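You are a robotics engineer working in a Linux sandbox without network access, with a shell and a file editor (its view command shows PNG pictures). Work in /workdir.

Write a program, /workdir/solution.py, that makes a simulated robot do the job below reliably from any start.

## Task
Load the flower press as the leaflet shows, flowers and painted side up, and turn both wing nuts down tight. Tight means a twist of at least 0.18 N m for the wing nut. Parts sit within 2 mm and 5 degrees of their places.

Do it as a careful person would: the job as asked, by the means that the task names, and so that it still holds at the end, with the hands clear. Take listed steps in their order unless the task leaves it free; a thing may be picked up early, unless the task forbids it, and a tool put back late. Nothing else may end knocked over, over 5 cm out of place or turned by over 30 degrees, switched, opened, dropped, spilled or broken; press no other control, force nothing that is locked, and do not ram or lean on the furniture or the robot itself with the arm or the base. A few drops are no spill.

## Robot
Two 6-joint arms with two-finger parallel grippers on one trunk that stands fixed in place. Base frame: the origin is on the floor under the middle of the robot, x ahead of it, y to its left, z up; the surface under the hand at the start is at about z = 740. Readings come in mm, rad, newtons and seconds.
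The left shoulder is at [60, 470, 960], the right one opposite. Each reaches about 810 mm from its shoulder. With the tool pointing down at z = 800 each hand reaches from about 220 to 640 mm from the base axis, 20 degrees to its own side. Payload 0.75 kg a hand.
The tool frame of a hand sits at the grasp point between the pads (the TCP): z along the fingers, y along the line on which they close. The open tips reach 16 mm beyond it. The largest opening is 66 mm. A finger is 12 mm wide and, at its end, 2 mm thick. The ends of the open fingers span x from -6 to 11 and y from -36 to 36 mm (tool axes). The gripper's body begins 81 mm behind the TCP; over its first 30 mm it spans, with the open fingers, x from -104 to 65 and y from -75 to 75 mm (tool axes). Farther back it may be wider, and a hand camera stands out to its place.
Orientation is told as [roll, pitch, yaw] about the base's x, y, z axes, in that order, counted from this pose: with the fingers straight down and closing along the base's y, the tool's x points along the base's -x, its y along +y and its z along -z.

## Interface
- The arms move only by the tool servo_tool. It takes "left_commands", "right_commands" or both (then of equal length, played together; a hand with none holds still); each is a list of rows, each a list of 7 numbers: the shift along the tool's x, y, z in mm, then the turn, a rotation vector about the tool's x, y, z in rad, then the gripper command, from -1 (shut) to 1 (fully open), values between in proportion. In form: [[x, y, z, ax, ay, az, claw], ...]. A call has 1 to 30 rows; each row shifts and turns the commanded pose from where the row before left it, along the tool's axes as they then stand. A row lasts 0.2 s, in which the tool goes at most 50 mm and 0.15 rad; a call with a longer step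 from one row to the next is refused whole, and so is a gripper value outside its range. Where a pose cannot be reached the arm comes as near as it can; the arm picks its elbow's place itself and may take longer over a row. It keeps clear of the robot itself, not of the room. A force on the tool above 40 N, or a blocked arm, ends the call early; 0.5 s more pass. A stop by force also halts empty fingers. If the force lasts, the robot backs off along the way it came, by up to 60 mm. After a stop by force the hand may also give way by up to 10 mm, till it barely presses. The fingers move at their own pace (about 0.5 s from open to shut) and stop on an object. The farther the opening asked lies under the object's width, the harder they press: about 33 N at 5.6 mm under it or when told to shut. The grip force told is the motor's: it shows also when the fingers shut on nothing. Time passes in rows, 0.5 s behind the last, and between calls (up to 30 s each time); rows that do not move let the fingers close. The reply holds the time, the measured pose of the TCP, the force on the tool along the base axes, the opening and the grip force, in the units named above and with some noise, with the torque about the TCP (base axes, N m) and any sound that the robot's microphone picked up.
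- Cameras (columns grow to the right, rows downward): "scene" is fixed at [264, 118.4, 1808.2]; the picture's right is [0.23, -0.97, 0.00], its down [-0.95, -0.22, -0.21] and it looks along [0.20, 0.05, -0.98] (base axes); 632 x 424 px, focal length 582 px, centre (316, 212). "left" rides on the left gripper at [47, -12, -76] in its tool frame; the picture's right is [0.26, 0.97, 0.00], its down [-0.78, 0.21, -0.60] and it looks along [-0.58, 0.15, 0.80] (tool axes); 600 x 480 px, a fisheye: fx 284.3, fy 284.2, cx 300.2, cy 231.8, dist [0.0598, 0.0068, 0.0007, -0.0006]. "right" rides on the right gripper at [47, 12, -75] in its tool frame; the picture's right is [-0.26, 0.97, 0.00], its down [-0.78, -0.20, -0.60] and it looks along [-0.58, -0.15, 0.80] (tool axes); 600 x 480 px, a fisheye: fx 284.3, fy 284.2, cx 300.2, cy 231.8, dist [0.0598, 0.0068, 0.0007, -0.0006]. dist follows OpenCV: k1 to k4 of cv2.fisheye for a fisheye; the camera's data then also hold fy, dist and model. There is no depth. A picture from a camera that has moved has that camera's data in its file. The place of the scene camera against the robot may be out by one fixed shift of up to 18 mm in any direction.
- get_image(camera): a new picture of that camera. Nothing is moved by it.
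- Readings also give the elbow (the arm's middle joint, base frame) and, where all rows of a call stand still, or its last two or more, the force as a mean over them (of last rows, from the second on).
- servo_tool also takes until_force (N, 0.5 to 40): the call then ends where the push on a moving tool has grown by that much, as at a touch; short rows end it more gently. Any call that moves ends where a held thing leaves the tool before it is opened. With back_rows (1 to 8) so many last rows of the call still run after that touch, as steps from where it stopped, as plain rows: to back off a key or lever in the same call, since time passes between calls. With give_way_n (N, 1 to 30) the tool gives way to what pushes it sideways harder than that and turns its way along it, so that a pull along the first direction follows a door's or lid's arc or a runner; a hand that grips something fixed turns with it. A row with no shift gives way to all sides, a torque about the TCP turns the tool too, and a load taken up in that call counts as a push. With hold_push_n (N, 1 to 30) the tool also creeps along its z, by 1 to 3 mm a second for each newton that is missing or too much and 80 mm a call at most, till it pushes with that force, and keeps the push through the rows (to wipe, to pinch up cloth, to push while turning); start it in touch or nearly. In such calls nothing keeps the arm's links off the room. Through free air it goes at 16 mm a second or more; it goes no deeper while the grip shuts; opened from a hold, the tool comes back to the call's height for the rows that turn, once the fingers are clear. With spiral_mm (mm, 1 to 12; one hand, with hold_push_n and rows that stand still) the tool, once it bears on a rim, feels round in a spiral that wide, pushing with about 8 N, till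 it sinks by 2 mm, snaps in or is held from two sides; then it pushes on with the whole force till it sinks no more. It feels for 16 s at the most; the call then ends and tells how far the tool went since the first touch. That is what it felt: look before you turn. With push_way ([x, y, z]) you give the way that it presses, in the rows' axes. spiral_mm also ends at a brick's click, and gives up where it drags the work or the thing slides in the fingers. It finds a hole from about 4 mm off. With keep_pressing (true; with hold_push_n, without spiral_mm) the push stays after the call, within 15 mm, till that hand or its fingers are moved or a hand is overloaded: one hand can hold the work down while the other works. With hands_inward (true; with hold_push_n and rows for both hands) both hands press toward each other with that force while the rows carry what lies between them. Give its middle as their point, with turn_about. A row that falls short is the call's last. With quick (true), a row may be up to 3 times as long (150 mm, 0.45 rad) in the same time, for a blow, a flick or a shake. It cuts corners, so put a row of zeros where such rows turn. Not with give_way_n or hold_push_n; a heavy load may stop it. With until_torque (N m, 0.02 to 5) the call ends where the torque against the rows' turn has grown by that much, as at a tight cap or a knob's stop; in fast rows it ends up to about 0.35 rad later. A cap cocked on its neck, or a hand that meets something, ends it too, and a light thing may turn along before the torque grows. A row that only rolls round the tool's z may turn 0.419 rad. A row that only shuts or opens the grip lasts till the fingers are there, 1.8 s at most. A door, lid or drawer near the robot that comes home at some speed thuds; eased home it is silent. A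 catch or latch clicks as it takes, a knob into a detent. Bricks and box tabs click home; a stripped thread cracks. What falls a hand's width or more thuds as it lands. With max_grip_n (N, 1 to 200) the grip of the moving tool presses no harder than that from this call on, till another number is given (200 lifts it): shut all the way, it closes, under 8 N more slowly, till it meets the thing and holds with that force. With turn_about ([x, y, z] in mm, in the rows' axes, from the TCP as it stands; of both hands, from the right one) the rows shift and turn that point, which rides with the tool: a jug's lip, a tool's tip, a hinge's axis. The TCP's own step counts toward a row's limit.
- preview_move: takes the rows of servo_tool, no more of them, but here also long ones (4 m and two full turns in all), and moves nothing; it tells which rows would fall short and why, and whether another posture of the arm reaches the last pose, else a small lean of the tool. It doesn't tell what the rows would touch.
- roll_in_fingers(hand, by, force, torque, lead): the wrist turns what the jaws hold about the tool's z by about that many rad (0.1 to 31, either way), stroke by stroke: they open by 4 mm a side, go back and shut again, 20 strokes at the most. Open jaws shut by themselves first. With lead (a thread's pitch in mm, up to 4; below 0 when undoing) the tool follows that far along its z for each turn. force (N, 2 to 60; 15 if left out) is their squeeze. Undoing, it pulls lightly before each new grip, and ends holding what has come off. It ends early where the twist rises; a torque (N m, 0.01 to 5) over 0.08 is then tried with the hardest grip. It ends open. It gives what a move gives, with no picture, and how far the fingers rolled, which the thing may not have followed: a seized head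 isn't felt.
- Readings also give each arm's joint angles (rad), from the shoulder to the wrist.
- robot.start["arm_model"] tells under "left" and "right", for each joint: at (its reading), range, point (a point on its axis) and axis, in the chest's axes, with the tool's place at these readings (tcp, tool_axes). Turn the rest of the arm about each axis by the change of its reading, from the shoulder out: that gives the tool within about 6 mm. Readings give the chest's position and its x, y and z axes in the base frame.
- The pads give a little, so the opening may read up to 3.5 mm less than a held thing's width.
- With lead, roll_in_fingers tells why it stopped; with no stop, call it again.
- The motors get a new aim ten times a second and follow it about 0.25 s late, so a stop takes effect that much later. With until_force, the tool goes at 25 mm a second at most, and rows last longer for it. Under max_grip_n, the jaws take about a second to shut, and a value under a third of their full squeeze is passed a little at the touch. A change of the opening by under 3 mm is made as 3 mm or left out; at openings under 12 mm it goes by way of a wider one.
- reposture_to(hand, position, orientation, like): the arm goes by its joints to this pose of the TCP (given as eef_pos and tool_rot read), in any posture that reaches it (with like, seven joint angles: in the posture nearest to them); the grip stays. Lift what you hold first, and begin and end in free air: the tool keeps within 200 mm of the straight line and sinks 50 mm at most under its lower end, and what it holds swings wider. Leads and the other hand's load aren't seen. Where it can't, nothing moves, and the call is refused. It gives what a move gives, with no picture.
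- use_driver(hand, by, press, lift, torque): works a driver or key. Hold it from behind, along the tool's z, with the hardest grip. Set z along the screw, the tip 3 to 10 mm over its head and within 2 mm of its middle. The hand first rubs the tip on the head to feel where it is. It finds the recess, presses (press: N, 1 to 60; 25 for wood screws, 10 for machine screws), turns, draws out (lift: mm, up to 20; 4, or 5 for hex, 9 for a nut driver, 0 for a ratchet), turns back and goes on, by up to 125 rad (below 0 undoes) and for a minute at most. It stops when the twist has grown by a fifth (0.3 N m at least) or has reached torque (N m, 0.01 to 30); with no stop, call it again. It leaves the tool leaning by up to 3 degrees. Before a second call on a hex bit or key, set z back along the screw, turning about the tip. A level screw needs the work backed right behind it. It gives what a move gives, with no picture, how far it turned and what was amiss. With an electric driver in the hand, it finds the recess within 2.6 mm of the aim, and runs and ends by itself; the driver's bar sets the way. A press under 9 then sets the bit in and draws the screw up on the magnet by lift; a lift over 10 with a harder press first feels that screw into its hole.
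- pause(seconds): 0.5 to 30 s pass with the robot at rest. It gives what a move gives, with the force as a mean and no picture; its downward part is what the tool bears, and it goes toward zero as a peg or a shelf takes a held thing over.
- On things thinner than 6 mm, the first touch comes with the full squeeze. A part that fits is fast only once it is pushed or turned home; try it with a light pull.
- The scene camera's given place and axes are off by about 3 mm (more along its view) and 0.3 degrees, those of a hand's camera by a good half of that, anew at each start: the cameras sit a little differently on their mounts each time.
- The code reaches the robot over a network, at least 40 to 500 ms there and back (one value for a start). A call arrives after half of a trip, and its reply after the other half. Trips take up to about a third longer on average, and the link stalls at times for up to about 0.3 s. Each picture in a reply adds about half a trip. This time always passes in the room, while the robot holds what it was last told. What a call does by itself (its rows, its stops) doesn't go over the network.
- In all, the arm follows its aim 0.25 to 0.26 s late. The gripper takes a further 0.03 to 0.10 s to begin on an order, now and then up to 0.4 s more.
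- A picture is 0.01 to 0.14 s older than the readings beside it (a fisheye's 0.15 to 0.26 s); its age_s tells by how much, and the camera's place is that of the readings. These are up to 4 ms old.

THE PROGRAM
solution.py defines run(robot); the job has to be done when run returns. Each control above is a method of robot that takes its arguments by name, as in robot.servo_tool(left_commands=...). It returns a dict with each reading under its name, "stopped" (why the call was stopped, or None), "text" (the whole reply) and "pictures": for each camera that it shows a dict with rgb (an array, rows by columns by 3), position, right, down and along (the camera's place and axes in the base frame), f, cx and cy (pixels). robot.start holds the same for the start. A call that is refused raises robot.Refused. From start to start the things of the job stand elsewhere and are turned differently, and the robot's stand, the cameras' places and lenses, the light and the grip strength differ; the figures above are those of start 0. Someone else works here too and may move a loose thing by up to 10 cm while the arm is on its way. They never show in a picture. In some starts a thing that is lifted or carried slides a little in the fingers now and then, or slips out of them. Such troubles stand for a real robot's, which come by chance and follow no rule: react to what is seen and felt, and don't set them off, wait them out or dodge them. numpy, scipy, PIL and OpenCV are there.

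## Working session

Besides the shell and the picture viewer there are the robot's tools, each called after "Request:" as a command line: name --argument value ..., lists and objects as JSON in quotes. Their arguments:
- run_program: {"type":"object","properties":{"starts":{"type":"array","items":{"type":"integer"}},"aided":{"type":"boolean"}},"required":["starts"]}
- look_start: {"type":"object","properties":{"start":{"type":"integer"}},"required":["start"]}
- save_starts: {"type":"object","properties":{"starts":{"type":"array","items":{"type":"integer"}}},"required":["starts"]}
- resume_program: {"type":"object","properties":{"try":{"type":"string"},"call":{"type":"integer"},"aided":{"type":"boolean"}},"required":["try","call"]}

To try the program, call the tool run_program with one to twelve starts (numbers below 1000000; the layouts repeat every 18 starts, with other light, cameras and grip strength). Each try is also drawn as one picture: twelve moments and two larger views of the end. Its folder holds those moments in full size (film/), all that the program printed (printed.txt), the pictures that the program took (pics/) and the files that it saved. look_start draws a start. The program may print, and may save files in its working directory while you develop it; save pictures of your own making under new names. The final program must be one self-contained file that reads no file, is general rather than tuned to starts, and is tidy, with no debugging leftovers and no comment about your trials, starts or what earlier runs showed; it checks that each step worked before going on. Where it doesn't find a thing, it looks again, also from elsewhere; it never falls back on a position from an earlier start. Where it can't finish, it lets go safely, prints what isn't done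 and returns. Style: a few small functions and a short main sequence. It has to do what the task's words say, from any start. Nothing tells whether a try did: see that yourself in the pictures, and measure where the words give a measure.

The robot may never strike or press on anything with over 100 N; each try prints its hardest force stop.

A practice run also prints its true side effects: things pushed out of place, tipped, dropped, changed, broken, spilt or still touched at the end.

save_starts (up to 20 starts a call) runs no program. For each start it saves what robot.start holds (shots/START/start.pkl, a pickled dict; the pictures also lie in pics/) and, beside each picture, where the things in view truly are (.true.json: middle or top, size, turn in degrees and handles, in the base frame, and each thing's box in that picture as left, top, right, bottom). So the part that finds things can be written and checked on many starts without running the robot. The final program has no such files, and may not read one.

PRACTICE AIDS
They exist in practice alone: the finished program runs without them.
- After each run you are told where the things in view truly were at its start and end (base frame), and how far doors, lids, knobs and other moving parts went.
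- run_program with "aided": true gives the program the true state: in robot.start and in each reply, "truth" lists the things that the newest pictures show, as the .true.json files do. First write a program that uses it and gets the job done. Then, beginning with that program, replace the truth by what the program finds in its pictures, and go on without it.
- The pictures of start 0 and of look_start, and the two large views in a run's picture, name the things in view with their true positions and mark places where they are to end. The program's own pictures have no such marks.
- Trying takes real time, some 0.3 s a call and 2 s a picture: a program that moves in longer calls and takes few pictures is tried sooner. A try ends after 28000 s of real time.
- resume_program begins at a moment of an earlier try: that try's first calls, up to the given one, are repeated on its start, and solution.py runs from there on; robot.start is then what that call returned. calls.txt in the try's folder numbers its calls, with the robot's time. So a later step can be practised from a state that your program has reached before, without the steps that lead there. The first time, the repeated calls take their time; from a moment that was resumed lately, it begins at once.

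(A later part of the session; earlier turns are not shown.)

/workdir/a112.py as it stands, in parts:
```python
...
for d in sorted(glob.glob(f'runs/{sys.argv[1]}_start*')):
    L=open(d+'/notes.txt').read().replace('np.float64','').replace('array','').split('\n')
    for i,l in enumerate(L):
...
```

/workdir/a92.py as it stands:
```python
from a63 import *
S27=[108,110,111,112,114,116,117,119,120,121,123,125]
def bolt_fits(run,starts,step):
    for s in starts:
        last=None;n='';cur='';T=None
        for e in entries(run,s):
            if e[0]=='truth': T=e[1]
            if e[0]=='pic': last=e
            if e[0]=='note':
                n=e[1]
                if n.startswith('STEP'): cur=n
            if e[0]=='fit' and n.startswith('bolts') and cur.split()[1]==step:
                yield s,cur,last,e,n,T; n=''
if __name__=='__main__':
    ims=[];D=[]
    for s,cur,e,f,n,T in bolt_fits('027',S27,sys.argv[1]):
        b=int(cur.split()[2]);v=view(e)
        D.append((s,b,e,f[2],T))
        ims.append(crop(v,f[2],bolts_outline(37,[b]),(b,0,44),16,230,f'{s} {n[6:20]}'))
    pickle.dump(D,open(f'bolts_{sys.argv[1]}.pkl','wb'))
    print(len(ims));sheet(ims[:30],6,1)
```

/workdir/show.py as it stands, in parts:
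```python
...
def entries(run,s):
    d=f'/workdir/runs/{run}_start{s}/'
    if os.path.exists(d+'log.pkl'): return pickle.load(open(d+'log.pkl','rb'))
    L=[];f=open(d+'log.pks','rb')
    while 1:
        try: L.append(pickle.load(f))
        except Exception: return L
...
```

```bash
cd /workdir && cat > a118.py <<'E'
from a92 import *
S30=[126,127,129,131,136,139,140,142,143]
for s in S30:
    L=[e for e in entries('030',s) if e[0] in('note','truth')]
    cur=None;seq={-70:[],70:[]}
    for e in L:
        if e[0]=='note' and e[1].startswith('STEP'):
            w=e[1].split(); cur=int(w[2]) if w[1]=='tighten' else None
        if e[0]=='truth' and cur and e[1]:
            b=[t for t in e[1] if 'base' in t['name']]
            N=sorted([t for t in e[1] if 'wing' in t['name'] and t['centre'][2]>790],key=lambda t:t['centre'][1])
            W=sorted([t for t in e[1] if t['name']=='washer' and t['centre'][2]>785],key=lambda t:t['centre'][1])
            B=[t for t in e[1] if 'board' in t['name'] and 'pad' not in t['name']]
            if b and len(N)==2 and len(W)==2 and B:
                for k,t,w in zip((-70,70),N,W):
                    y=(t['yaw']-b[0]['yaw'])%360
                    if not seq[k] or abs(seq[k][-1][0]-y)>1.5: seq[k].append((y,sum(t['foot_top_z'])/2,w['centre'][2],B[0]['foot_top_z'],b[0]['foot_top_z'],w['yaw']-b[0]['yaw']))
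    for k in seq:
        y=np.array([a[0] for a in seq[k]]);d=np.r_[0,np.cumsum((-np.diff(y)+10)%360-10)]/360
        print(s,k,' '.join(f'{t:.1f}:{a[1]-800:.1f}/{a[2]-790:.0f}' for t,a in zip(d,seq[k])),'washer yaw',[int(a[5]%360) for a in seq[k][-6:]],'base z',seq[k][-4:][0][4])
E
python a118.py
```

```text
126 -70 0.0:6.5/1 0.6:6.0/2 1.1:5.5/1 1.6:5.0/1 2.1:4.5/1 2.6:4.0/1 3.1:3.5/2 3.6:3.0/2 4.1:2.5/2 4.6:2.0/2 5.1:1.5/2 5.6:1.0/1 5.7:1.0/1 5.7:1.5/2 5.7:1.0/1 washer yaw [354, 354, 354, 355, 351, 352] base z [740.0, 802.0]
126 70 0.0:6.5/1 0.6:6.0/2 1.1:6.0/2 1.6:5.0/2 2.1:5.0/2 2.6:4.0/2 3.1:4.0/2 3.6:3.0/2 4.1:3.0/2 4.6:2.0/2 5.1:1.5/2 5.6:1.0/1 6.1:0.5/1 6.2:0.5/1 washer yaw [90, 90, 90, 89, 87, 87] base z [740.0, 802.0]
127 -70 0.0:6.5/1 0.6:6.0/1 1.1:5.5/1 1.6:5.0/1 2.1:4.5/1 2.6:4.0/1 3.1:3.5/2 3.6:3.0/2 4.1:2.5/2 4.6:2.0/2 5.1:1.5/2 5.6:1.0/1 5.7:1.0/1 5.7:1.0/1 washer yaw [294, 294, 294, 287, 284, 284] base z [740.0, 802.0]
127 70 0.0:6.5/1 0.6:6.0/2 1.1:5.5/2 1.6:5.0/2 2.1:4.5/2 2.6:4.0/2 3.1:3.5/2 3.6:3.0/2 4.1:2.5/2 4.6:2.0/2 5.1:1.5/2 5.6:1.0/1 6.1:1.0/1 6.2:1.0/1 washer yaw [266, 267, 267, 265, 263, 264] base z [740.0, 802.0]
129 -70 0.0:6.5/1 0.6:6.0/2 1.1:5.5/1 1.6:5.0/1 2.1:4.5/1 2.6:4.0/2 3.1:3.5/2 3.6:3.0/2 4.1:2.5/2 4.6:2.0/2 5.1:1.5/2 5.6:1.0/1 5.6:1.0/1 5.6:1.5/2 washer yaw [316, 316, 315, 306, 306, 306] base z [740.0, 802.0]
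129 70 0.0:6.5/1 0.6:6.0/2 1.1:5.5/2 1.6:5.0/2 2.1:4.5/2 2.6:4.0/2 3.1:3.5/2 3.6:3.0/2 4.1:2.5/2 4.6:2.0/2 5.1:1.5/2 5.6:1.0/1 6.1:0.5/1 6.3:0.5/1 washer yaw [312, 312, 312, 311, 310, 311] base z [740.0, 802.0]
131 -70 0.0:6.5/1 0.6:6.0/1 1.1:5.5/1 1.6:5.0/1 2.1:4.5/1 2.6:4.0/1 3.1:3.5/2 3.6:3.0/2 4.1:2.5/2 4.6:2.0/2 5.1:1.5/2 5.6:1.0/1 5.7:1.0/1 washer yaw [140, 140, 140, 140, 139, 139] base z [740.0, 802.0]
131 70 0.0:6.5/1 0.6:6.0/2 1.1:5.5/2 1.6:5.0/2 2.1:4.5/2 2.6:4.0/2 3.1:3.5/2 3.6:3.0/2 4.1:2.5/2 4.6:2.0/2 5.1:1.5/2 5.6:1.0/1 5.6:1.0/1 washer yaw [89, 89, 89, 89, 82, 81] base z [740.0, 802.0]
136 -70 0.0:6.5/1 0.6:6.0/1 1.1:5.5/1 1.6:5.0/1 2.1:4.5/1 2.6:4.0/1 3.1:3.5/2 3.6:3.0/2 4.1:2.5/2 4.6:2.0/2 5.1:1.5/2 5.6:1.0/1 5.7:1.0/1 5.7:1.5/2 5.7:1.0/1 washer yaw [179, 179, 171, 170, 169, 168] base z [740.0, 802.0]
136 70 0.0:6.5/1 0.4:6.0/2 0.9:6.0/2 1.4:5.0/2 1.9:5.0/2 2.4:4.0/2 2.9:4.0/2 3.4:3.0/2 3.9:3.0/2 4.4:2.0/2 4.9:2.0/2 5.4:1.0/1 5.9:1.0/1 6.1:0.5/1 washer yaw [92, 91, 91, 90, 89, 87] base z [740.0, 802.0]
139 -70 0.0:6.5/1 0.6:6.0/1 1.1:5.5/1 1.6:5.0/1 2.1:4.5/1 2.6:4.0/1 3.1:3.5/2 3.6:3.0/2 4.1:2.5/2 4.6:2.0/2 5.1:1.5/2 5.6:1.0/2 5.6:1.0/2 5.7:1.5/2 washer yaw [268, 268, 268, 258, 257, 258] base z [740.0, 802.0]
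139 70 0.0:6.5/1 0.4:6.0/2 0.9:6.0/2 1.4:5.0/2 1.9:5.0/2 2.4:4.0/2 2.9:4.0/2 3.4:3.0/2 3.9:3.0/2 4.4:2.0/2 4.9:2.0/2 5.4:1.0/2 5.9:1.0/1 6.1:1.0/1 washer yaw [273, 273, 273, 272, 269, 268] base z [740.0, 802.0]
140 -70 0.0:6.5/1 0.2:6.5/2 0.7:6.0/2 1.2:5.5/2 1.7:5.0/2 2.2:4.5/2 2.7:4.0/2 3.2:3.5/2 3.7:3.0/2 4.2:2.5/2 4.7:2.0/2 5.2:1.5/2 5.7:1.0/1 6.0:1.0/1 washer yaw [274, 274, 275, 274, 271, 269] base z [740.0, 802.0]
140 70 0.0:6.5/1 0.6:6.0/2 1.1:5.5/2 1.6:5.0/2 2.1:4.5/2 2.6:4.0/2 3.1:3.5/2 3.6:3.0/2 4.1:2.5/2 4.6:2.0/2 5.1:1.5/2 5.6:1.0/1 6.1:0.5/1 6.2:1.0/1 washer yaw [334, 335, 336, 334, 334, 333] base z [740.0, 802.0]
142 -70 0.0:6.5/1 0.6:6.0/1 1.1:5.5/1 1.6:5.0/1 2.1:4.5/1 2.6:4.0/1 3.1:3.5/2 3.6:3.0/2 4.1:2.5/2 4.6:2.0/2 5.1:1.5/2 5.6:1.0/1 5.7:1.0/2 washer yaw [1, 1, 1, 0, 356, 357] base z [740.0, 802.0]
142 70 0.0:6.5/1 0.5:6.0/2 0.9:6.0/2 1.4:5.0/2 2.0:5.0/2 2.5:4.0/2 3.0:4.0/2 3.5:3.0/2 4.0:3.0/2 4.5:2.0/2 5.0:2.0/2 5.4:1.0/1 5.9:1.0/1 6.4:0.5/1 washer yaw [211, 211, 211, 210, 208, 208] base z [740.0, 802.0]
143 -70 0.0:6.5/1 0.2:6.5/2 0.7:6.0/2 1.2:5.5/2 1.7:5.0/2 2.2:4.5/2 2.7:4.0/2 3.2:3.5/2 3.7:3.0/2 4.2:2.5/2 4.7:2.0/2 5.2:1.5/2 5.7:1.0/1 6.2:0.5/1 6.3:1.0/1 6.3:1.0/1 washer yaw [277, 277, 271, 267, 265, 265] base z [740.0, 802.0]
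143 70 0.0:6.5/1 washer yaw [267] base z [740.0, 802.0]
```

```bash
cd /workdir && awk '/STEP tighten/{n++} n==1' runs/030_start131/notes.txt | cut -c1-170 | sed 's/np.float64//g; s/array//g' | grep -v "^stopped" | sed 's/stopped in row/row/' | tail -32; echo; awk '/STEP tighten/{n++} n>=1' runs/028_start119/notes.txt | awk '/^STEP/{printf "\n%s\n",$0} /^nut/{printf "|"} /^truth/{t0=$0} /roll t/{for(i=1;i<=NF;i++){if($i=="q5")q=$(i+1); if($i=="Tz")t=$(i+1); if($i=="w")w=$(i+1)}; n++; printf " %s:%d", q, t*100} /TIGHT|TROUBLE/{printf " %s",$0}' | fold -w 220; grep "^truth" runs/028_start119/notes.txt | cut -c1-120
```

```text
truth [([278.0, 3.0, 771.0], 87.0), ([274.0, -67.0, 803.0], -21.0), ([281.0, 73.0, 807.0], 66.0)]
nut [-0.1  0.2  2.8] 1.25 0.64
truth [([278.0, 3.0, 771.0], 87.0), ([274.0, -67.0, 803.0], 160.0), ([281.0, 73.0, 807.0], 66.0)]
nut [-0.1 -0.1  2.2] 1.24 0.61
truth [([278.0, 3.0, 771.0], 87.0), ([274.0, -67.0, 802.0], -22.0), ([281.0, 73.0, 807.0], 66.0)]
nut [-0.6 -0.2  1.6] 1.29 0.62
truth [([278.0, 3.0, 771.0], 87.0), ([274.0, -67.0, 802.0], 162.0), ([281.0, 73.0, 807.0], 66.0)]
   roll t 1446.8 lag [ 6. 17.] q5 0.63 Tz 0.27 w 20.9 3.6  
   roll t 1449.9 lag [24.  0.] q5 0.82 Tz 0.07 w 20.0 2.9 row 7 (right hand): the held thing left the tool; the comma 
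   roll t 1450.9 lag [ 7. 11.] q5 0.83 Tz 0.27 w 20.0 2.6  
   roll t 1451.9 lag [ 7. 15.] q5 0.84 Tz 0.34 w 20.0 3.2  
   roll t 1452.9 lag [ 8. 14.] q5 0.86 Tz 0.37 w 20.0 3.5  
   roll t 1453.9 lag [ 7. 15.] q5 0.88 Tz 0.35 w 20.0 3.5  
   roll t 1454.9 lag [ 7. 16.] q5 0.9 Tz 0.27 w 20.0 3.8  
   roll t 1455.9 lag [ 8. 19.] q5 0.92 Tz 0.32 w 20.0 3.5  
   roll t 1456.9 lag [ 8. 17.] q5 0.94 Tz 0.34 w 20.0 3.9  
   roll t 1457.8 lag [ 8. 17.] q5 0.96 Tz 0.33 w 20.0 4.1  
   roll t 1458.8 lag [ 9. 21.] q5 0.98 Tz 0.38 w 20.0 3.9  
   roll t 1459.8 lag [ 9. 23.] q5 0.99 Tz 0.37 w 20.0 3.7  
   roll t 1467.8 lag [24.  0.] q5 1.17 Tz 0.1 w 20.3 6.4 row 4 (right hand): the torque grew by the amount asked; th 
   roll t 1468.2 lag [24.  0.] q5 1.16 Tz 0.04 w 20.3 0.1 row 1 (right hand): the held thing left the tool; the comma 
nut [-1.9  1.1  0.9] 1.29 0.63
truth [([277.0, 4.0, 771.0], 86.0), ([272.0, -66.0, 801.0], -18.0), ([282.0, 73.0, 807.0], 65.0)]
   roll t 1513.4 lag [24.  0.] q5 -0.02 Tz 0.18 w 20.9 8.8 row 17 (right hand): the torque grew by the amount asked; t 
   roll t 1514.4 lag [11. 14.] q5 -0.02 Tz 0.41 w 20.9 8.8  
   roll t 1515.4 lag [11. 25.] q5 -0.01 Tz 0.61 w 20.9 8.8  
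   roll t 1516.4 lag [12. 40.] q5 -0.0 Tz 0.83 w 21.2 9.2  
nut [-1.7 -0.4  0.4] 0.44 0.69
truth [([276.0, 3.0, 771.0], 86.0), ([270.0, -67.0, 801.0], -67.0), ([281.0, 73.0, 807.0], 65.0)]
   roll t 1536.6 lag [24.  0.] q5 -0.05 Tz 0.06 w 20.3 5.6 row 9 (right hand): the torque grew by the amount asked; th 
   roll t 1537.5 lag [12. 53.] q5 -0.08 Tz 0.78 w 17.7 24.2  
TIGHT after 13


STEP tighten -70 t 1650.4 call 125
||||||||||| 0.65:32 0.67:39 0.71:37 0.74:38 0.77:38 0.8:38 0.83:35 0.86:39 0.89:39 0.92:36 0.95:31 0.98:39 1.01:37 1.04:40 1.07:40 1.09:43 1.13:36 1.16:42 1.19:52 TIGHT after 11
STEP tighten 70 t 1969.0 call 269
||||||||||||| -0.26:-3 -0.26:-3 -0.26:39 -0.26:62 TIGHT after 13truth [([278.0, 1.0, 771.0], -87.0), ([282.0, -69.0, 807.0], -167.0)]
truth [([277.0, 1.0, 771.0], -87.0), ([273.0, 71.0, 807.0], 21.0), ([281.0, -69.0, 807.0], -167.0)]
truth [([277.0, 1.0, 771.0], -87.0), ([273.0, 70.0, 807.0], 21.0), ([281.0, -69.0, 807.0], -167.0)]
truth [([277.0, 0.0, 771.0], -87.0), ([273.0, 70.0, 807.0], 21.0), ([281.0, -70.0, 806.0], -20.0)]
truth [([277.0, 0.0, 771.0], -87.0), ([273.0, 70.0, 807.0], 21.0), ([281.0, -70.0, 806.0], 160.0)]
truth [([277.0, 0.0, 771.0], -87.0), ([273.0, 70.0, 807.0], 21.0), ([281.0, -70.0, 805.0], -19.0)]
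truth [([277.0, 0.0, 771.0], -87.0), ([273.0, 70.0, 807.0], 21.0), ([281.0, -70.0, 805.0], 164.0)]
truth [([277.0, 0.0, 771.0], -87.0), ([273.0, 70.0, 807.0], 21.0), ([280.0, -70.0, 804.0], -18.0)]
truth [([277.0, 0.0, 771.0], -87.0), ([273.0, 69.0, 807.0], 21.0), ([280.0, -70.0, 804.0], 159.0)]
truth [([277.0, -1.0, 771.0], -87.0), ([273.0, 69.0, 807.0], 21.0), ([280.0, -70.0, 803.0], -21.0)]
truth [([277.0, -1.0, 771.0], -87.0), ([273.0, 69.0, 807.0], 21.0), ([280.0, -71.0, 803.0], 164.0)]
truth [([277.0, -1.0, 771.0], -87.0), ([273.0, 69.0, 807.0], 21.0), ([280.0, -71.0, 802.0], -22.0)]
truth [([277.0, -1.0, 771.0], -87.0), ([273.0, 69.0, 807.0], 21.0), ([280.0, -71.0, 802.0], 164.0)]
truth [([276.0, 0.0, 771.0], -88.0), ([273.0, 70.0, 807.0], 20.0), ([278.0, -70.0, 801.0], 46.0)]
truth [([276.0, 0.0, 771.0], -88.0), ([274.0, 70.0, 806.0], -148.0), ([279.0, -70.0, 801.0], 46.0)]
truth [([277.0, 0.0, 771.0], -88.0), ([275.0, 70.0, 806.0], 30.0), ([279.0, -70.0, 801.0], 46.0)]
truth [([277.0, 0.0, 771.0], -88.0), ([275.0, 70.0, 805.0], -147.0), ([279.0, -70.0, 801.0], 46.0)]
truth [([277.0, 0.0, 771.0], -89.0), ([276.0, 70.0, 805.0], 31.0), ([279.0, -69.0, 801.0], 46.0)]
truth [([278.0, 0.0, 771.0], -89.0), ([276.0, 70.0, 804.0], -148.0), ([279.0, -70.0, 801.0], 46.0)]
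truth [([278.0, 0.0, 771.0], -89.0), ([276.0, 70.0, 804.0], 31.0), ([279.0, -70.0, 801.0], 46.0)]
truth [([278.0, 0.0, 771.0], -89.0), ([277.0, 70.0, 803.0], -148.0), ([280.0, -70.0, 801.0], 46.0)]
truth [([278.0, 0.0, 771.0], -89.0), ([277.0, 70.0, 803.0], 32.0), ([280.0, -70.0, 801.0], 45.0)]
truth [([279.0, 0.0, 771.0], -89.0), ([277.0, 70.0, 802.0], -147.0), ([280.0, -70.0, 801.0], 45.0)]
truth [([278.0, 1.0, 771.0], -89.0), ([277.0, 71.0, 802.0], 31.0), ([280.0, -69.0, 801.0], 46.0)]
truth [([278.0, 0.0, 771.0], -89.0), ([277.0, 70.0, 801.0], -146.0), ([280.0, -70.0, 801.0], 46.0)]
truth [([279.0, 1.0, 771.0], -89.0), ([277.0, 71.0, 801.0], 35.0), ([280.0, -69.0, 801.0], 45.0)]
```

```bash
cd /workdir && ls -d runs/02[0-5]*; for r in 020 021 022 024; do echo "=== $r"; cut -c1-150 runs/${r}_start8/notes.txt | sed 's/np.float64//g; s/array//g' | grep -v "^stopped" | tail -42; done
```

```text
runs/020_start8
runs/021_start8
runs/022_start8
runs/023_start8
runs/024_start8
runs/025_start8
=== 020
reach True [-0.8   0.49  2.16 -1.82  0.59  2.52]
press [  4.24   0.12   0.34  -1.02  -0.29 -14.4 ] [ 0.01  0.41  0.01 -0.07 -0.09 -5.6 ] 0.69 0.35
press [-0.04  0.15  0.54 -1.34 -0.72  6.96] [ 0.13  0.53  0.04 -0.09  0.26 -8.67] 0.65 0.32
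holder 53.7
press [-0.32  0.14  0.77  0.35 -0.62 -3.72] [ 0.08  0.12  0.03 -0.02 -0.19  1.58] 0.59 0.32
  nut  [265.4 -73.6 792.8] in tool [ 2.1 -3.8 46. ] yaw -0.31 0.34 [([275.0, -2.0, 771.0], 84.0), ([268.0, -72.0, 803.0], 66.0)]
at nut c 31 t 1198.3 lag1,5 [0. 3.] q5 -0.191 pos [265.5 -73.9 813.8] F [-1.6, -4.9, -1.9] Tz 0.07 w 47.7  
  nut  [264.4 -73.9 792.8] in tool [ 0.3  1.1 21. ] yaw -0.4 0.43 [([275.0, -2.0, 771.0], 84.0), ([268.0, -72.0, 803.0], 66.0)]
right hand would fall short: row 9, 10 (row 9: joint 6 at its end (1 is at the shoulder); short by 1.0 mm and 0.332 rad; another posture of the arm re
0 9 c 43 t 1208.0 lag1,5 [ 1. 12.] q5 0.8 pos [265.7 -73.2 814.9] F [2.8, 5.7, -0.1] Tz 0.11 w 19.9  
0 19 c 53 t 1216.2 lag1,5 [2. 7.] q5 1.805 pos [264.8 -73.1 814.9] F [-0.6, -1.4, -2.5] Tz 0.08 w 20.0  
0 29 c 63 t 1224.0 lag1,5 [3. 7.] q5 2.804 pos [264.5 -72.  815.1] F [-0.4, 2.3, -0.4] Tz -0.02 w 19.9  
0 32 c 66 t 1226.4 lag1,5 [ 2. 57.] q5 3.055 pos [264.7 -71.6 815.2] F [-2.0, -1.6, -0.7] Tz 0.13 w 20.0  
  nut  [265.1 -74.3 792.8] in tool [-2.4  1.5 22.4] yaw -2.95 0.3 [([276.0, -3.0, 771.0], 84.0), ([269.0, -72.0, 802.0], -67.0)]
[{'name': 'wing nut', 'centre': [340.0, 208.0, 749.0], 'size': [34.0, 14.0, 18.0], 'yaw': 136.0, 'tilt': 0, 'foot_top_z': [740.0, 758.0]}, {'name': 'w
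T c 68 t 1227.3 lag1,5 [ 3. 93.] q5 3.059 pos [265.  -71.7 815.2] F [-1.3, 1.5, -1.4] Tz 0.08 w 20.0  
T c 69 t 1228.1 lag1,5 [  3. 132.] q5 3.06 pos [265.1 -71.8 815.3] F [-0.6, 6.0, -0.9] Tz 0.06 w 20.1  
T c 70 t 1228.9 lag1,5 [  3. 172.] q5 3.06 pos [265.4 -71.9 815.3] F [-4.2, -0.5, -2.2] Tz 0.03 w 20.1  
=== 021
reach True [-0.8   0.49  2.16 -1.82  0.59  2.52]
press [ 4.69  1.09  1.19 -0.27 -0.54 -9.75] [-0.04  0.44  0.   -0.08 -0.07 -1.06] 0.7 0.38
press [-0.64 -1.38  0.54 -1.34 -1.81 -6.01] [ 0.08  0.45  0.03 -0.07  0.15 -8.5 ] 0.65 0.34
holder 53.7
press [ 0.    0.73  0.69  0.38 -2.16  3.27] [-0.    0.2  -0.01 -0.03 -0.32  3.06] 0.62 0.49
  nut  [265.6 -75.8 793.2] in tool [ 0.6  1.3 46.1] yaw -1.79 0.18 [([275.0, -2.0, 771.0], 84.0), ([268.0, -72.0, 803.0], 66.0)]
at nut c 26 t 1182.4 lag1,5 [ 2. -1.] q5 -1.848 pos [264.8 -75.9 814. ] F [-1.8, -2.2, -2.7] Tz 0.08 w 47.7  
  nut  [265.7 -75.5 793.2] in tool [ 0.8 -0.5 20.8] yaw -1.71 0.21 [([275.0, -2.0, 771.0], 84.0), ([268.0, -72.0, 803.0], 66.0)]
0 9 c 37 t 1191.4 lag1,5 [2. 8.] q5 -0.957 pos [266.4 -76.  814.9] F [1.0, -0.5, 0.2] Tz 0.03 w 20.3  
0 19 c 47 t 1199.3 lag1,5 [2. 9.] q5 0.043 pos [265.6 -77.6 813.9] F [1.9, 1.6, 1.0] Tz 0.03 w 20.8  
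0 29 c 57 t 1207.7 lag1,5 [2. 3.] q5 1.048 pos [262.9 -75.6 814.5] F [-1.6, -1.4, -0.5] Tz 0.09 w 20.8  
0 39 c 67 t 1216.0 lag1,5 [ 2. 12.] q5 2.039 pos [261.  -72.5 814.8] F [-3.4, 0.0, 0.8] Tz 0.13 w 20.7  
  nut  [265.4 -76.  793.1] in tool [ 0.7  0.9 22. ] yaw -0.09 0.17 [([277.0, -5.0, 771.0], 84.0), ([270.0, -74.0, 802.0], -175.0)]
1 9 c 80 t 1229.0 lag1,5 [ 4. 10.] q5 -1.1 pos [263.5 -73.3 815.5] F [1.0, 5.7, -1.4] Tz 0.15 w 19.9  
1 19 c 90 t 1237.3 lag1,5 [ 3. 10.] q5 -0.1 pos [266.  -74.3 815.5] F [3.3, 6.8, 1.4] Tz 0.09 w 20.0  
1 29 c 100 t 1245.2 lag1,5 [5. 7.] q5 0.903 pos [265.9 -75.2 815.5] F [1.8, 3.0, -0.7] Tz 0.06 w 20.2  
1 38 c 109 t 1252.2 lag1,5 [ 4. 20.] q5 1.79 pos [265.5 -75.7 815.5] F [-0.7, -2.0, -0.3] Tz 0.25 w 20.7  
1 39 c 110 t 1253.0 lag1,5 [ 5. 16.] q5 1.894 pos [265.4 -75.7 815.5] F [-1.6, -5.4, 0.4] Tz 0.22 w 20.7  
1 40 c 111 t 1253.8 lag1,5 [ 5. 22.] q5 1.988 pos [265.2 -75.8 815.4] F [-2.1, -4.4, -0.3] Tz 0.24 w 20.7  
  nut  [265.9 -75.7 793.1] in tool [ 0.8  0.6 22.4] yaw 0.06 0.21 [([276.0, -4.0, 772.0], 84.0), ([267.0, -74.0, 802.0], -5.0)]
2 9 c 124 t 1266.7 lag1,5 [ 5. 12.] q5 -1.144 pos [264.2 -72.9 816.3] F [1.9, 5.5, -0.3] Tz 0.11 w 20.5  
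2 16 c 131 t 1273.1 lag1,5 [ 6. 20.] q5 -0.452 pos [264.3 -73.3 816.3] F [-1.2, -2.0, -0.6] Tz 0.23 w 20.9  
2 17 c 132 t 1274.3 lag1,5 [23.  0.] q5 -0.335 pos [264.8 -73.8 816.1] F [-1.0, -1.0, -0.8] Tz 0.15 w 20.1 stopped in row 1 (right hand): the held thi
  nut  [264.9 -76.  793. ] in tool [ 2.4 -0.3 23.1] yaw -0.96 0.26 [([275.0, -5.0, 772.0], 83.0), ([266.0, -75.0, 802.0], -51.0)]
T c 134 t 1275.3 lag1,5 [23. 25.] q5 -0.32 pos [264.6 -73.6 816.1] F [0.2, 2.8, 1.4] Tz 0.31 w 20.5  
T c 135 t 1276.0 lag1,5 [23. 22.] q5 -0.278 pos [264.5 -73.5 816.1] F [0.1, 3.0, 1.2] Tz 0.29 w 20.8  
T c 136 t 1276.8 lag1,5 [22. 14.] q5 -0.229 pos [264.4 -73.4 816.1] F [-2.2, -3.9, 0.0] Tz 0.25 w 20.9  
T c 137 t 1278.3 lag1,5 [23.  0.] q5 -0.192 pos [264.4 -73.3 816.2] F [-1.8, -4.6, 0.8] Tz -0.01 w 19.4 stopped in row 1 (right hand): the held thing 
=== 022
3 t 1270.4 lag [ 9. 15.] q5 -0.17 [264.7 -71.6 813.3] Tz 0.05 w 20.5 1.4  
3 t 1272.2 lag [10.  4.] q5 0.14 [264.3 -71.3 813.1] Tz -0.01 w 20.1 0.0  
3 t 1273.4 lag [ 9. 16.] q5 0.43 [265.1 -72.1 813.4] Tz 0.09 w 20.5 0.4  
3 t 1275.1 lag [ 9. 11.] q5 0.73 [265.2 -72.2 813.3] Tz 0.09 w 20.1 1.3  
3 t 1276.3 lag [ 9. 15.] q5 1.03 [265.3 -72.4 813.2] Tz 0.15 w 20.3 2.3  
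3 t 1277.5 lag [ 9. 10.] q5 1.33 [265.3 -73.  813.1] Tz 0.11 w 20.4 2.3  
3 t 1278.6 lag [ 9. 15.] q5 1.63 [265.  -73.5 813.1] Tz 0.18 w 20.4 2.5  
3 t 1279.8 lag [ 9. 17.] q5 1.93 [264.5 -73.8 813.2] Tz 0.13 w 20.4 2.9  
3 t 1281.1 lag [ 9. 15.] q5 2.23 [264.4 -73.9 812.7] Tz 0.2 w 20.4 2.2  
  nut  [264.3 -72.6 793.6] in tool [-0.5 -0.8 19.4] yaw 1.27 0.59 [([274.0, -3.0, 771.0], 84.0), ([266.0, -73.0, 801.0], 160.0)]
4 t 1292.8 lag [8. 5.] q5 -1.49 [265.4 -70.7 813.4] Tz 0.05 w 20.4 0.0  
4 t 1294.0 lag [10.  3.] q5 -1.19 [264.5 -71.1 813.5] Tz -0.03 w 20.4 0.1  
4 t 1295.8 lag [10.  3.] q5 -0.89 [265.4 -71.6 813.3] Tz 0.04 w 18.0 3.7  
4 t 1297.5 lag [9. 8.] q5 -0.59 [264.  -71.  813.2] Tz 0.05 w 20.1 0.1  
4 t 1299.5 lag [9. 1.] q5 -0.28 [264.9 -70.8 813.2] Tz -0.02 w 20.4 0.5  
4 t 1301.2 lag [9. 3.] q5 0.01 [264.9 -71.  813.2] Tz 0.06 w 19.5 1.8  
4 t 1302.4 lag [ 9. 15.] q5 0.3 [264.7 -71.4 813.2] Tz 0.11 w 19.6 2.1  
4 t 1303.6 lag [ 9. 11.] q5 0.6 [265.  -71.8 813.1] Tz 0.14 w 19.8 3.4  
4 t 1305.3 lag [ 8. 71.] q5 0.84 [260.5 -69.6 813. ] Tz 1.05 w 23.2 21.2  
4 t 1306.7 lag [23.  0.] q5 0.97 [250.5 -66.1 813.1] Tz 0.64 w 23.0 22.3  the arm was blocked; the comm 
Traceback (most recent call last):
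  File "solution.py", line 1099, in run
    try: body(robot)
         ~~~~^^^^^^^
  File "solution.py", line 1183, in body
    arm.send([aim - .2 * ROLL, aim - .1 * ROLL, aim])
    ~~~~~~~~^^^^^^^^^^^^^^^^^^^^^^^^^^^^^^^^^^^^^^^^^
  File "solution.py", line 447, in send
    stopped = self.rig.call("servo_tool", **{self.side + "_commands": rows[first:first + 30]}, **options)
  File "solution.py", line 398, in call
    self.reply = getattr(self.robot, control)(**arguments)
                 ~~~~~~~~~~~~~~~~~~~~~~~~~~~~^^^^^^^^^^^^^
  File "solution.py", line 1091, in call
    return getattr(self.robot, name)(**arguments)
           ~~~~~~~~~~~~~~~~~~~~~~~~~^^^^^^^^^^^^^
Refused: row 1 steps farther than a row can; nothing moved

=== 024
6 t 1394.4 lag [22.  5.] q5 -0.29 Tz 0.05 w 19.7 0.0  
6 t 1395.1 lag [21.  8.] q5 -0.24 Tz 0.04 w 19.7 0.0  
6 t 1395.9 lag [22. 10.] q5 -0.18 Tz 0.06 w 19.7 0.0  
6 t 1396.7 lag [22.  9.] q5 -0.12 Tz 0.08 w 19.7 0.1  
6 t 1397.5 lag [21. 12.] q5 -0.06 Tz 0.04 w 19.7 0.0  
6 t 1398.3 lag [22.  9.] q5 0.0 Tz 0.11 w 19.7 0.1  
6 t 1399.1 lag [22.  9.] q5 0.06 Tz 0.07 w 19.7 0.1  
6 t 1399.9 lag [23. 13.] q5 0.12 Tz 0.1 w 19.7 0.0  
6 t 1400.7 lag [22. 14.] q5 0.18 Tz 0.06 w 19.7 0.1  
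6 t 1401.4 lag [22. 14.] q5 0.24 Tz 0.06 w 19.7 0.1  
6 t 1402.2 lag [22. 12.] q5 0.3 Tz 0.11 w 19.6 0.1  
6 t 1403.0 lag [23. 11.] q5 0.36 Tz 0.06 w 19.6 0.1  
6 t 1403.8 lag [22.  8.] q5 0.42 Tz 0.12 w 19.6 0.0  
6 t 1404.6 lag [22.  8.] q5 0.48 Tz 0.09 w 19.6 0.0  
6 t 1405.4 lag [22.  9.] q5 0.54 Tz 0.1 w 19.7 0.3  
6 t 1406.2 lag [22.  4.] q5 0.61 Tz 0.08 w 19.7 0.1  
6 t 1406.9 lag [23.  2.] q5 0.67 Tz 0.11 w 19.7 0.1  
6 t 1407.7 lag [23.  6.] q5 0.73 Tz 0.1 w 19.7 0.0  
6 t 1408.5 lag [22.  5.] q5 0.79 Tz 0.09 w 19.7 0.0  
6 t 1409.3 lag [23. 10.] q5 0.84 Tz 0.07 w 19.7 0.2  
6 t 1410.1 lag [21. 12.] q5 0.9 Tz 0.06 w 19.7 0.0  
6 t 1410.9 lag [23. 10.] q5 0.96 Tz 0.05 w 19.7 0.0  
6 t 1411.7 lag [22.  9.] q5 1.02 Tz 0.08 w 19.7 0.1  
6 t 1412.4 lag [22.  8.] q5 1.08 Tz 0.09 w 19.7 0.1  
6 t 1413.2 lag [22. 10.] q5 1.14 Tz 0.09 w 19.7 0.0  
6 t 1414.0 lag [22.  8.] q5 1.2 Tz 0.08 w 19.7 0.0  
6 t 1414.8 lag [22. 16.] q5 1.26 Tz 0.08 w 19.7 0.0  
6 t 1415.6 lag [22.  8.] q5 1.32 Tz 0.09 w 19.7 0.5  
6 t 1416.6 lag [22.  3.] q5 1.39 Tz 0.0 w 19.8 0.5  
6 t 1417.4 lag [23. 11.] q5 1.44 Tz 0.07 w 19.7 0.0  
6 t 1418.3 lag [22.  3.] q5 1.51 Tz 0.01 w 19.7 0.3  
6 t 1419.1 lag [23.  6.] q5 1.57 Tz 0.02 w 19.7 0.0  
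6 t 1419.9 lag [22.  3.] q5 1.63 Tz 0.01 w 19.8 0.4  
6 t 1420.8 lag [23.  8.] q5 1.68 Tz 0.06 w 19.6 0.0  
6 t 1421.7 lag [21. -3.] q5 1.75 Tz -0.07 w 19.7 0.0  
6 t 1422.5 lag [23.  9.] q5 1.8 Tz 0.07 w 19.4 0.2  
6 t 1423.3 lag [23.  4.] q5 1.87 Tz 0.02 w 19.7 0.1  
6 t 1424.1 lag [23.  8.] q5 1.92 Tz 0.11 w 19.4 0.1  
6 t 1424.8 lag [23.  7.] q5 1.98 Tz 0.07 w 19.7 0.0  
6 t 1425.6 lag [22.  4.] q5 2.05 Tz 0.1 w 19.7 0.0  
6 t 1426.4 lag [22. -2.] q5 2.11 Tz -0.02 w 19.4 0.1  
  nut  [264.5 -70.1 793. ] in tool [-1.6  4.1 29.9] yaw 1.25 0.12 [([284.0, -1.0, 772.0], 89.0), ([283.0, -71.0, 801.0], 82.0)]
```

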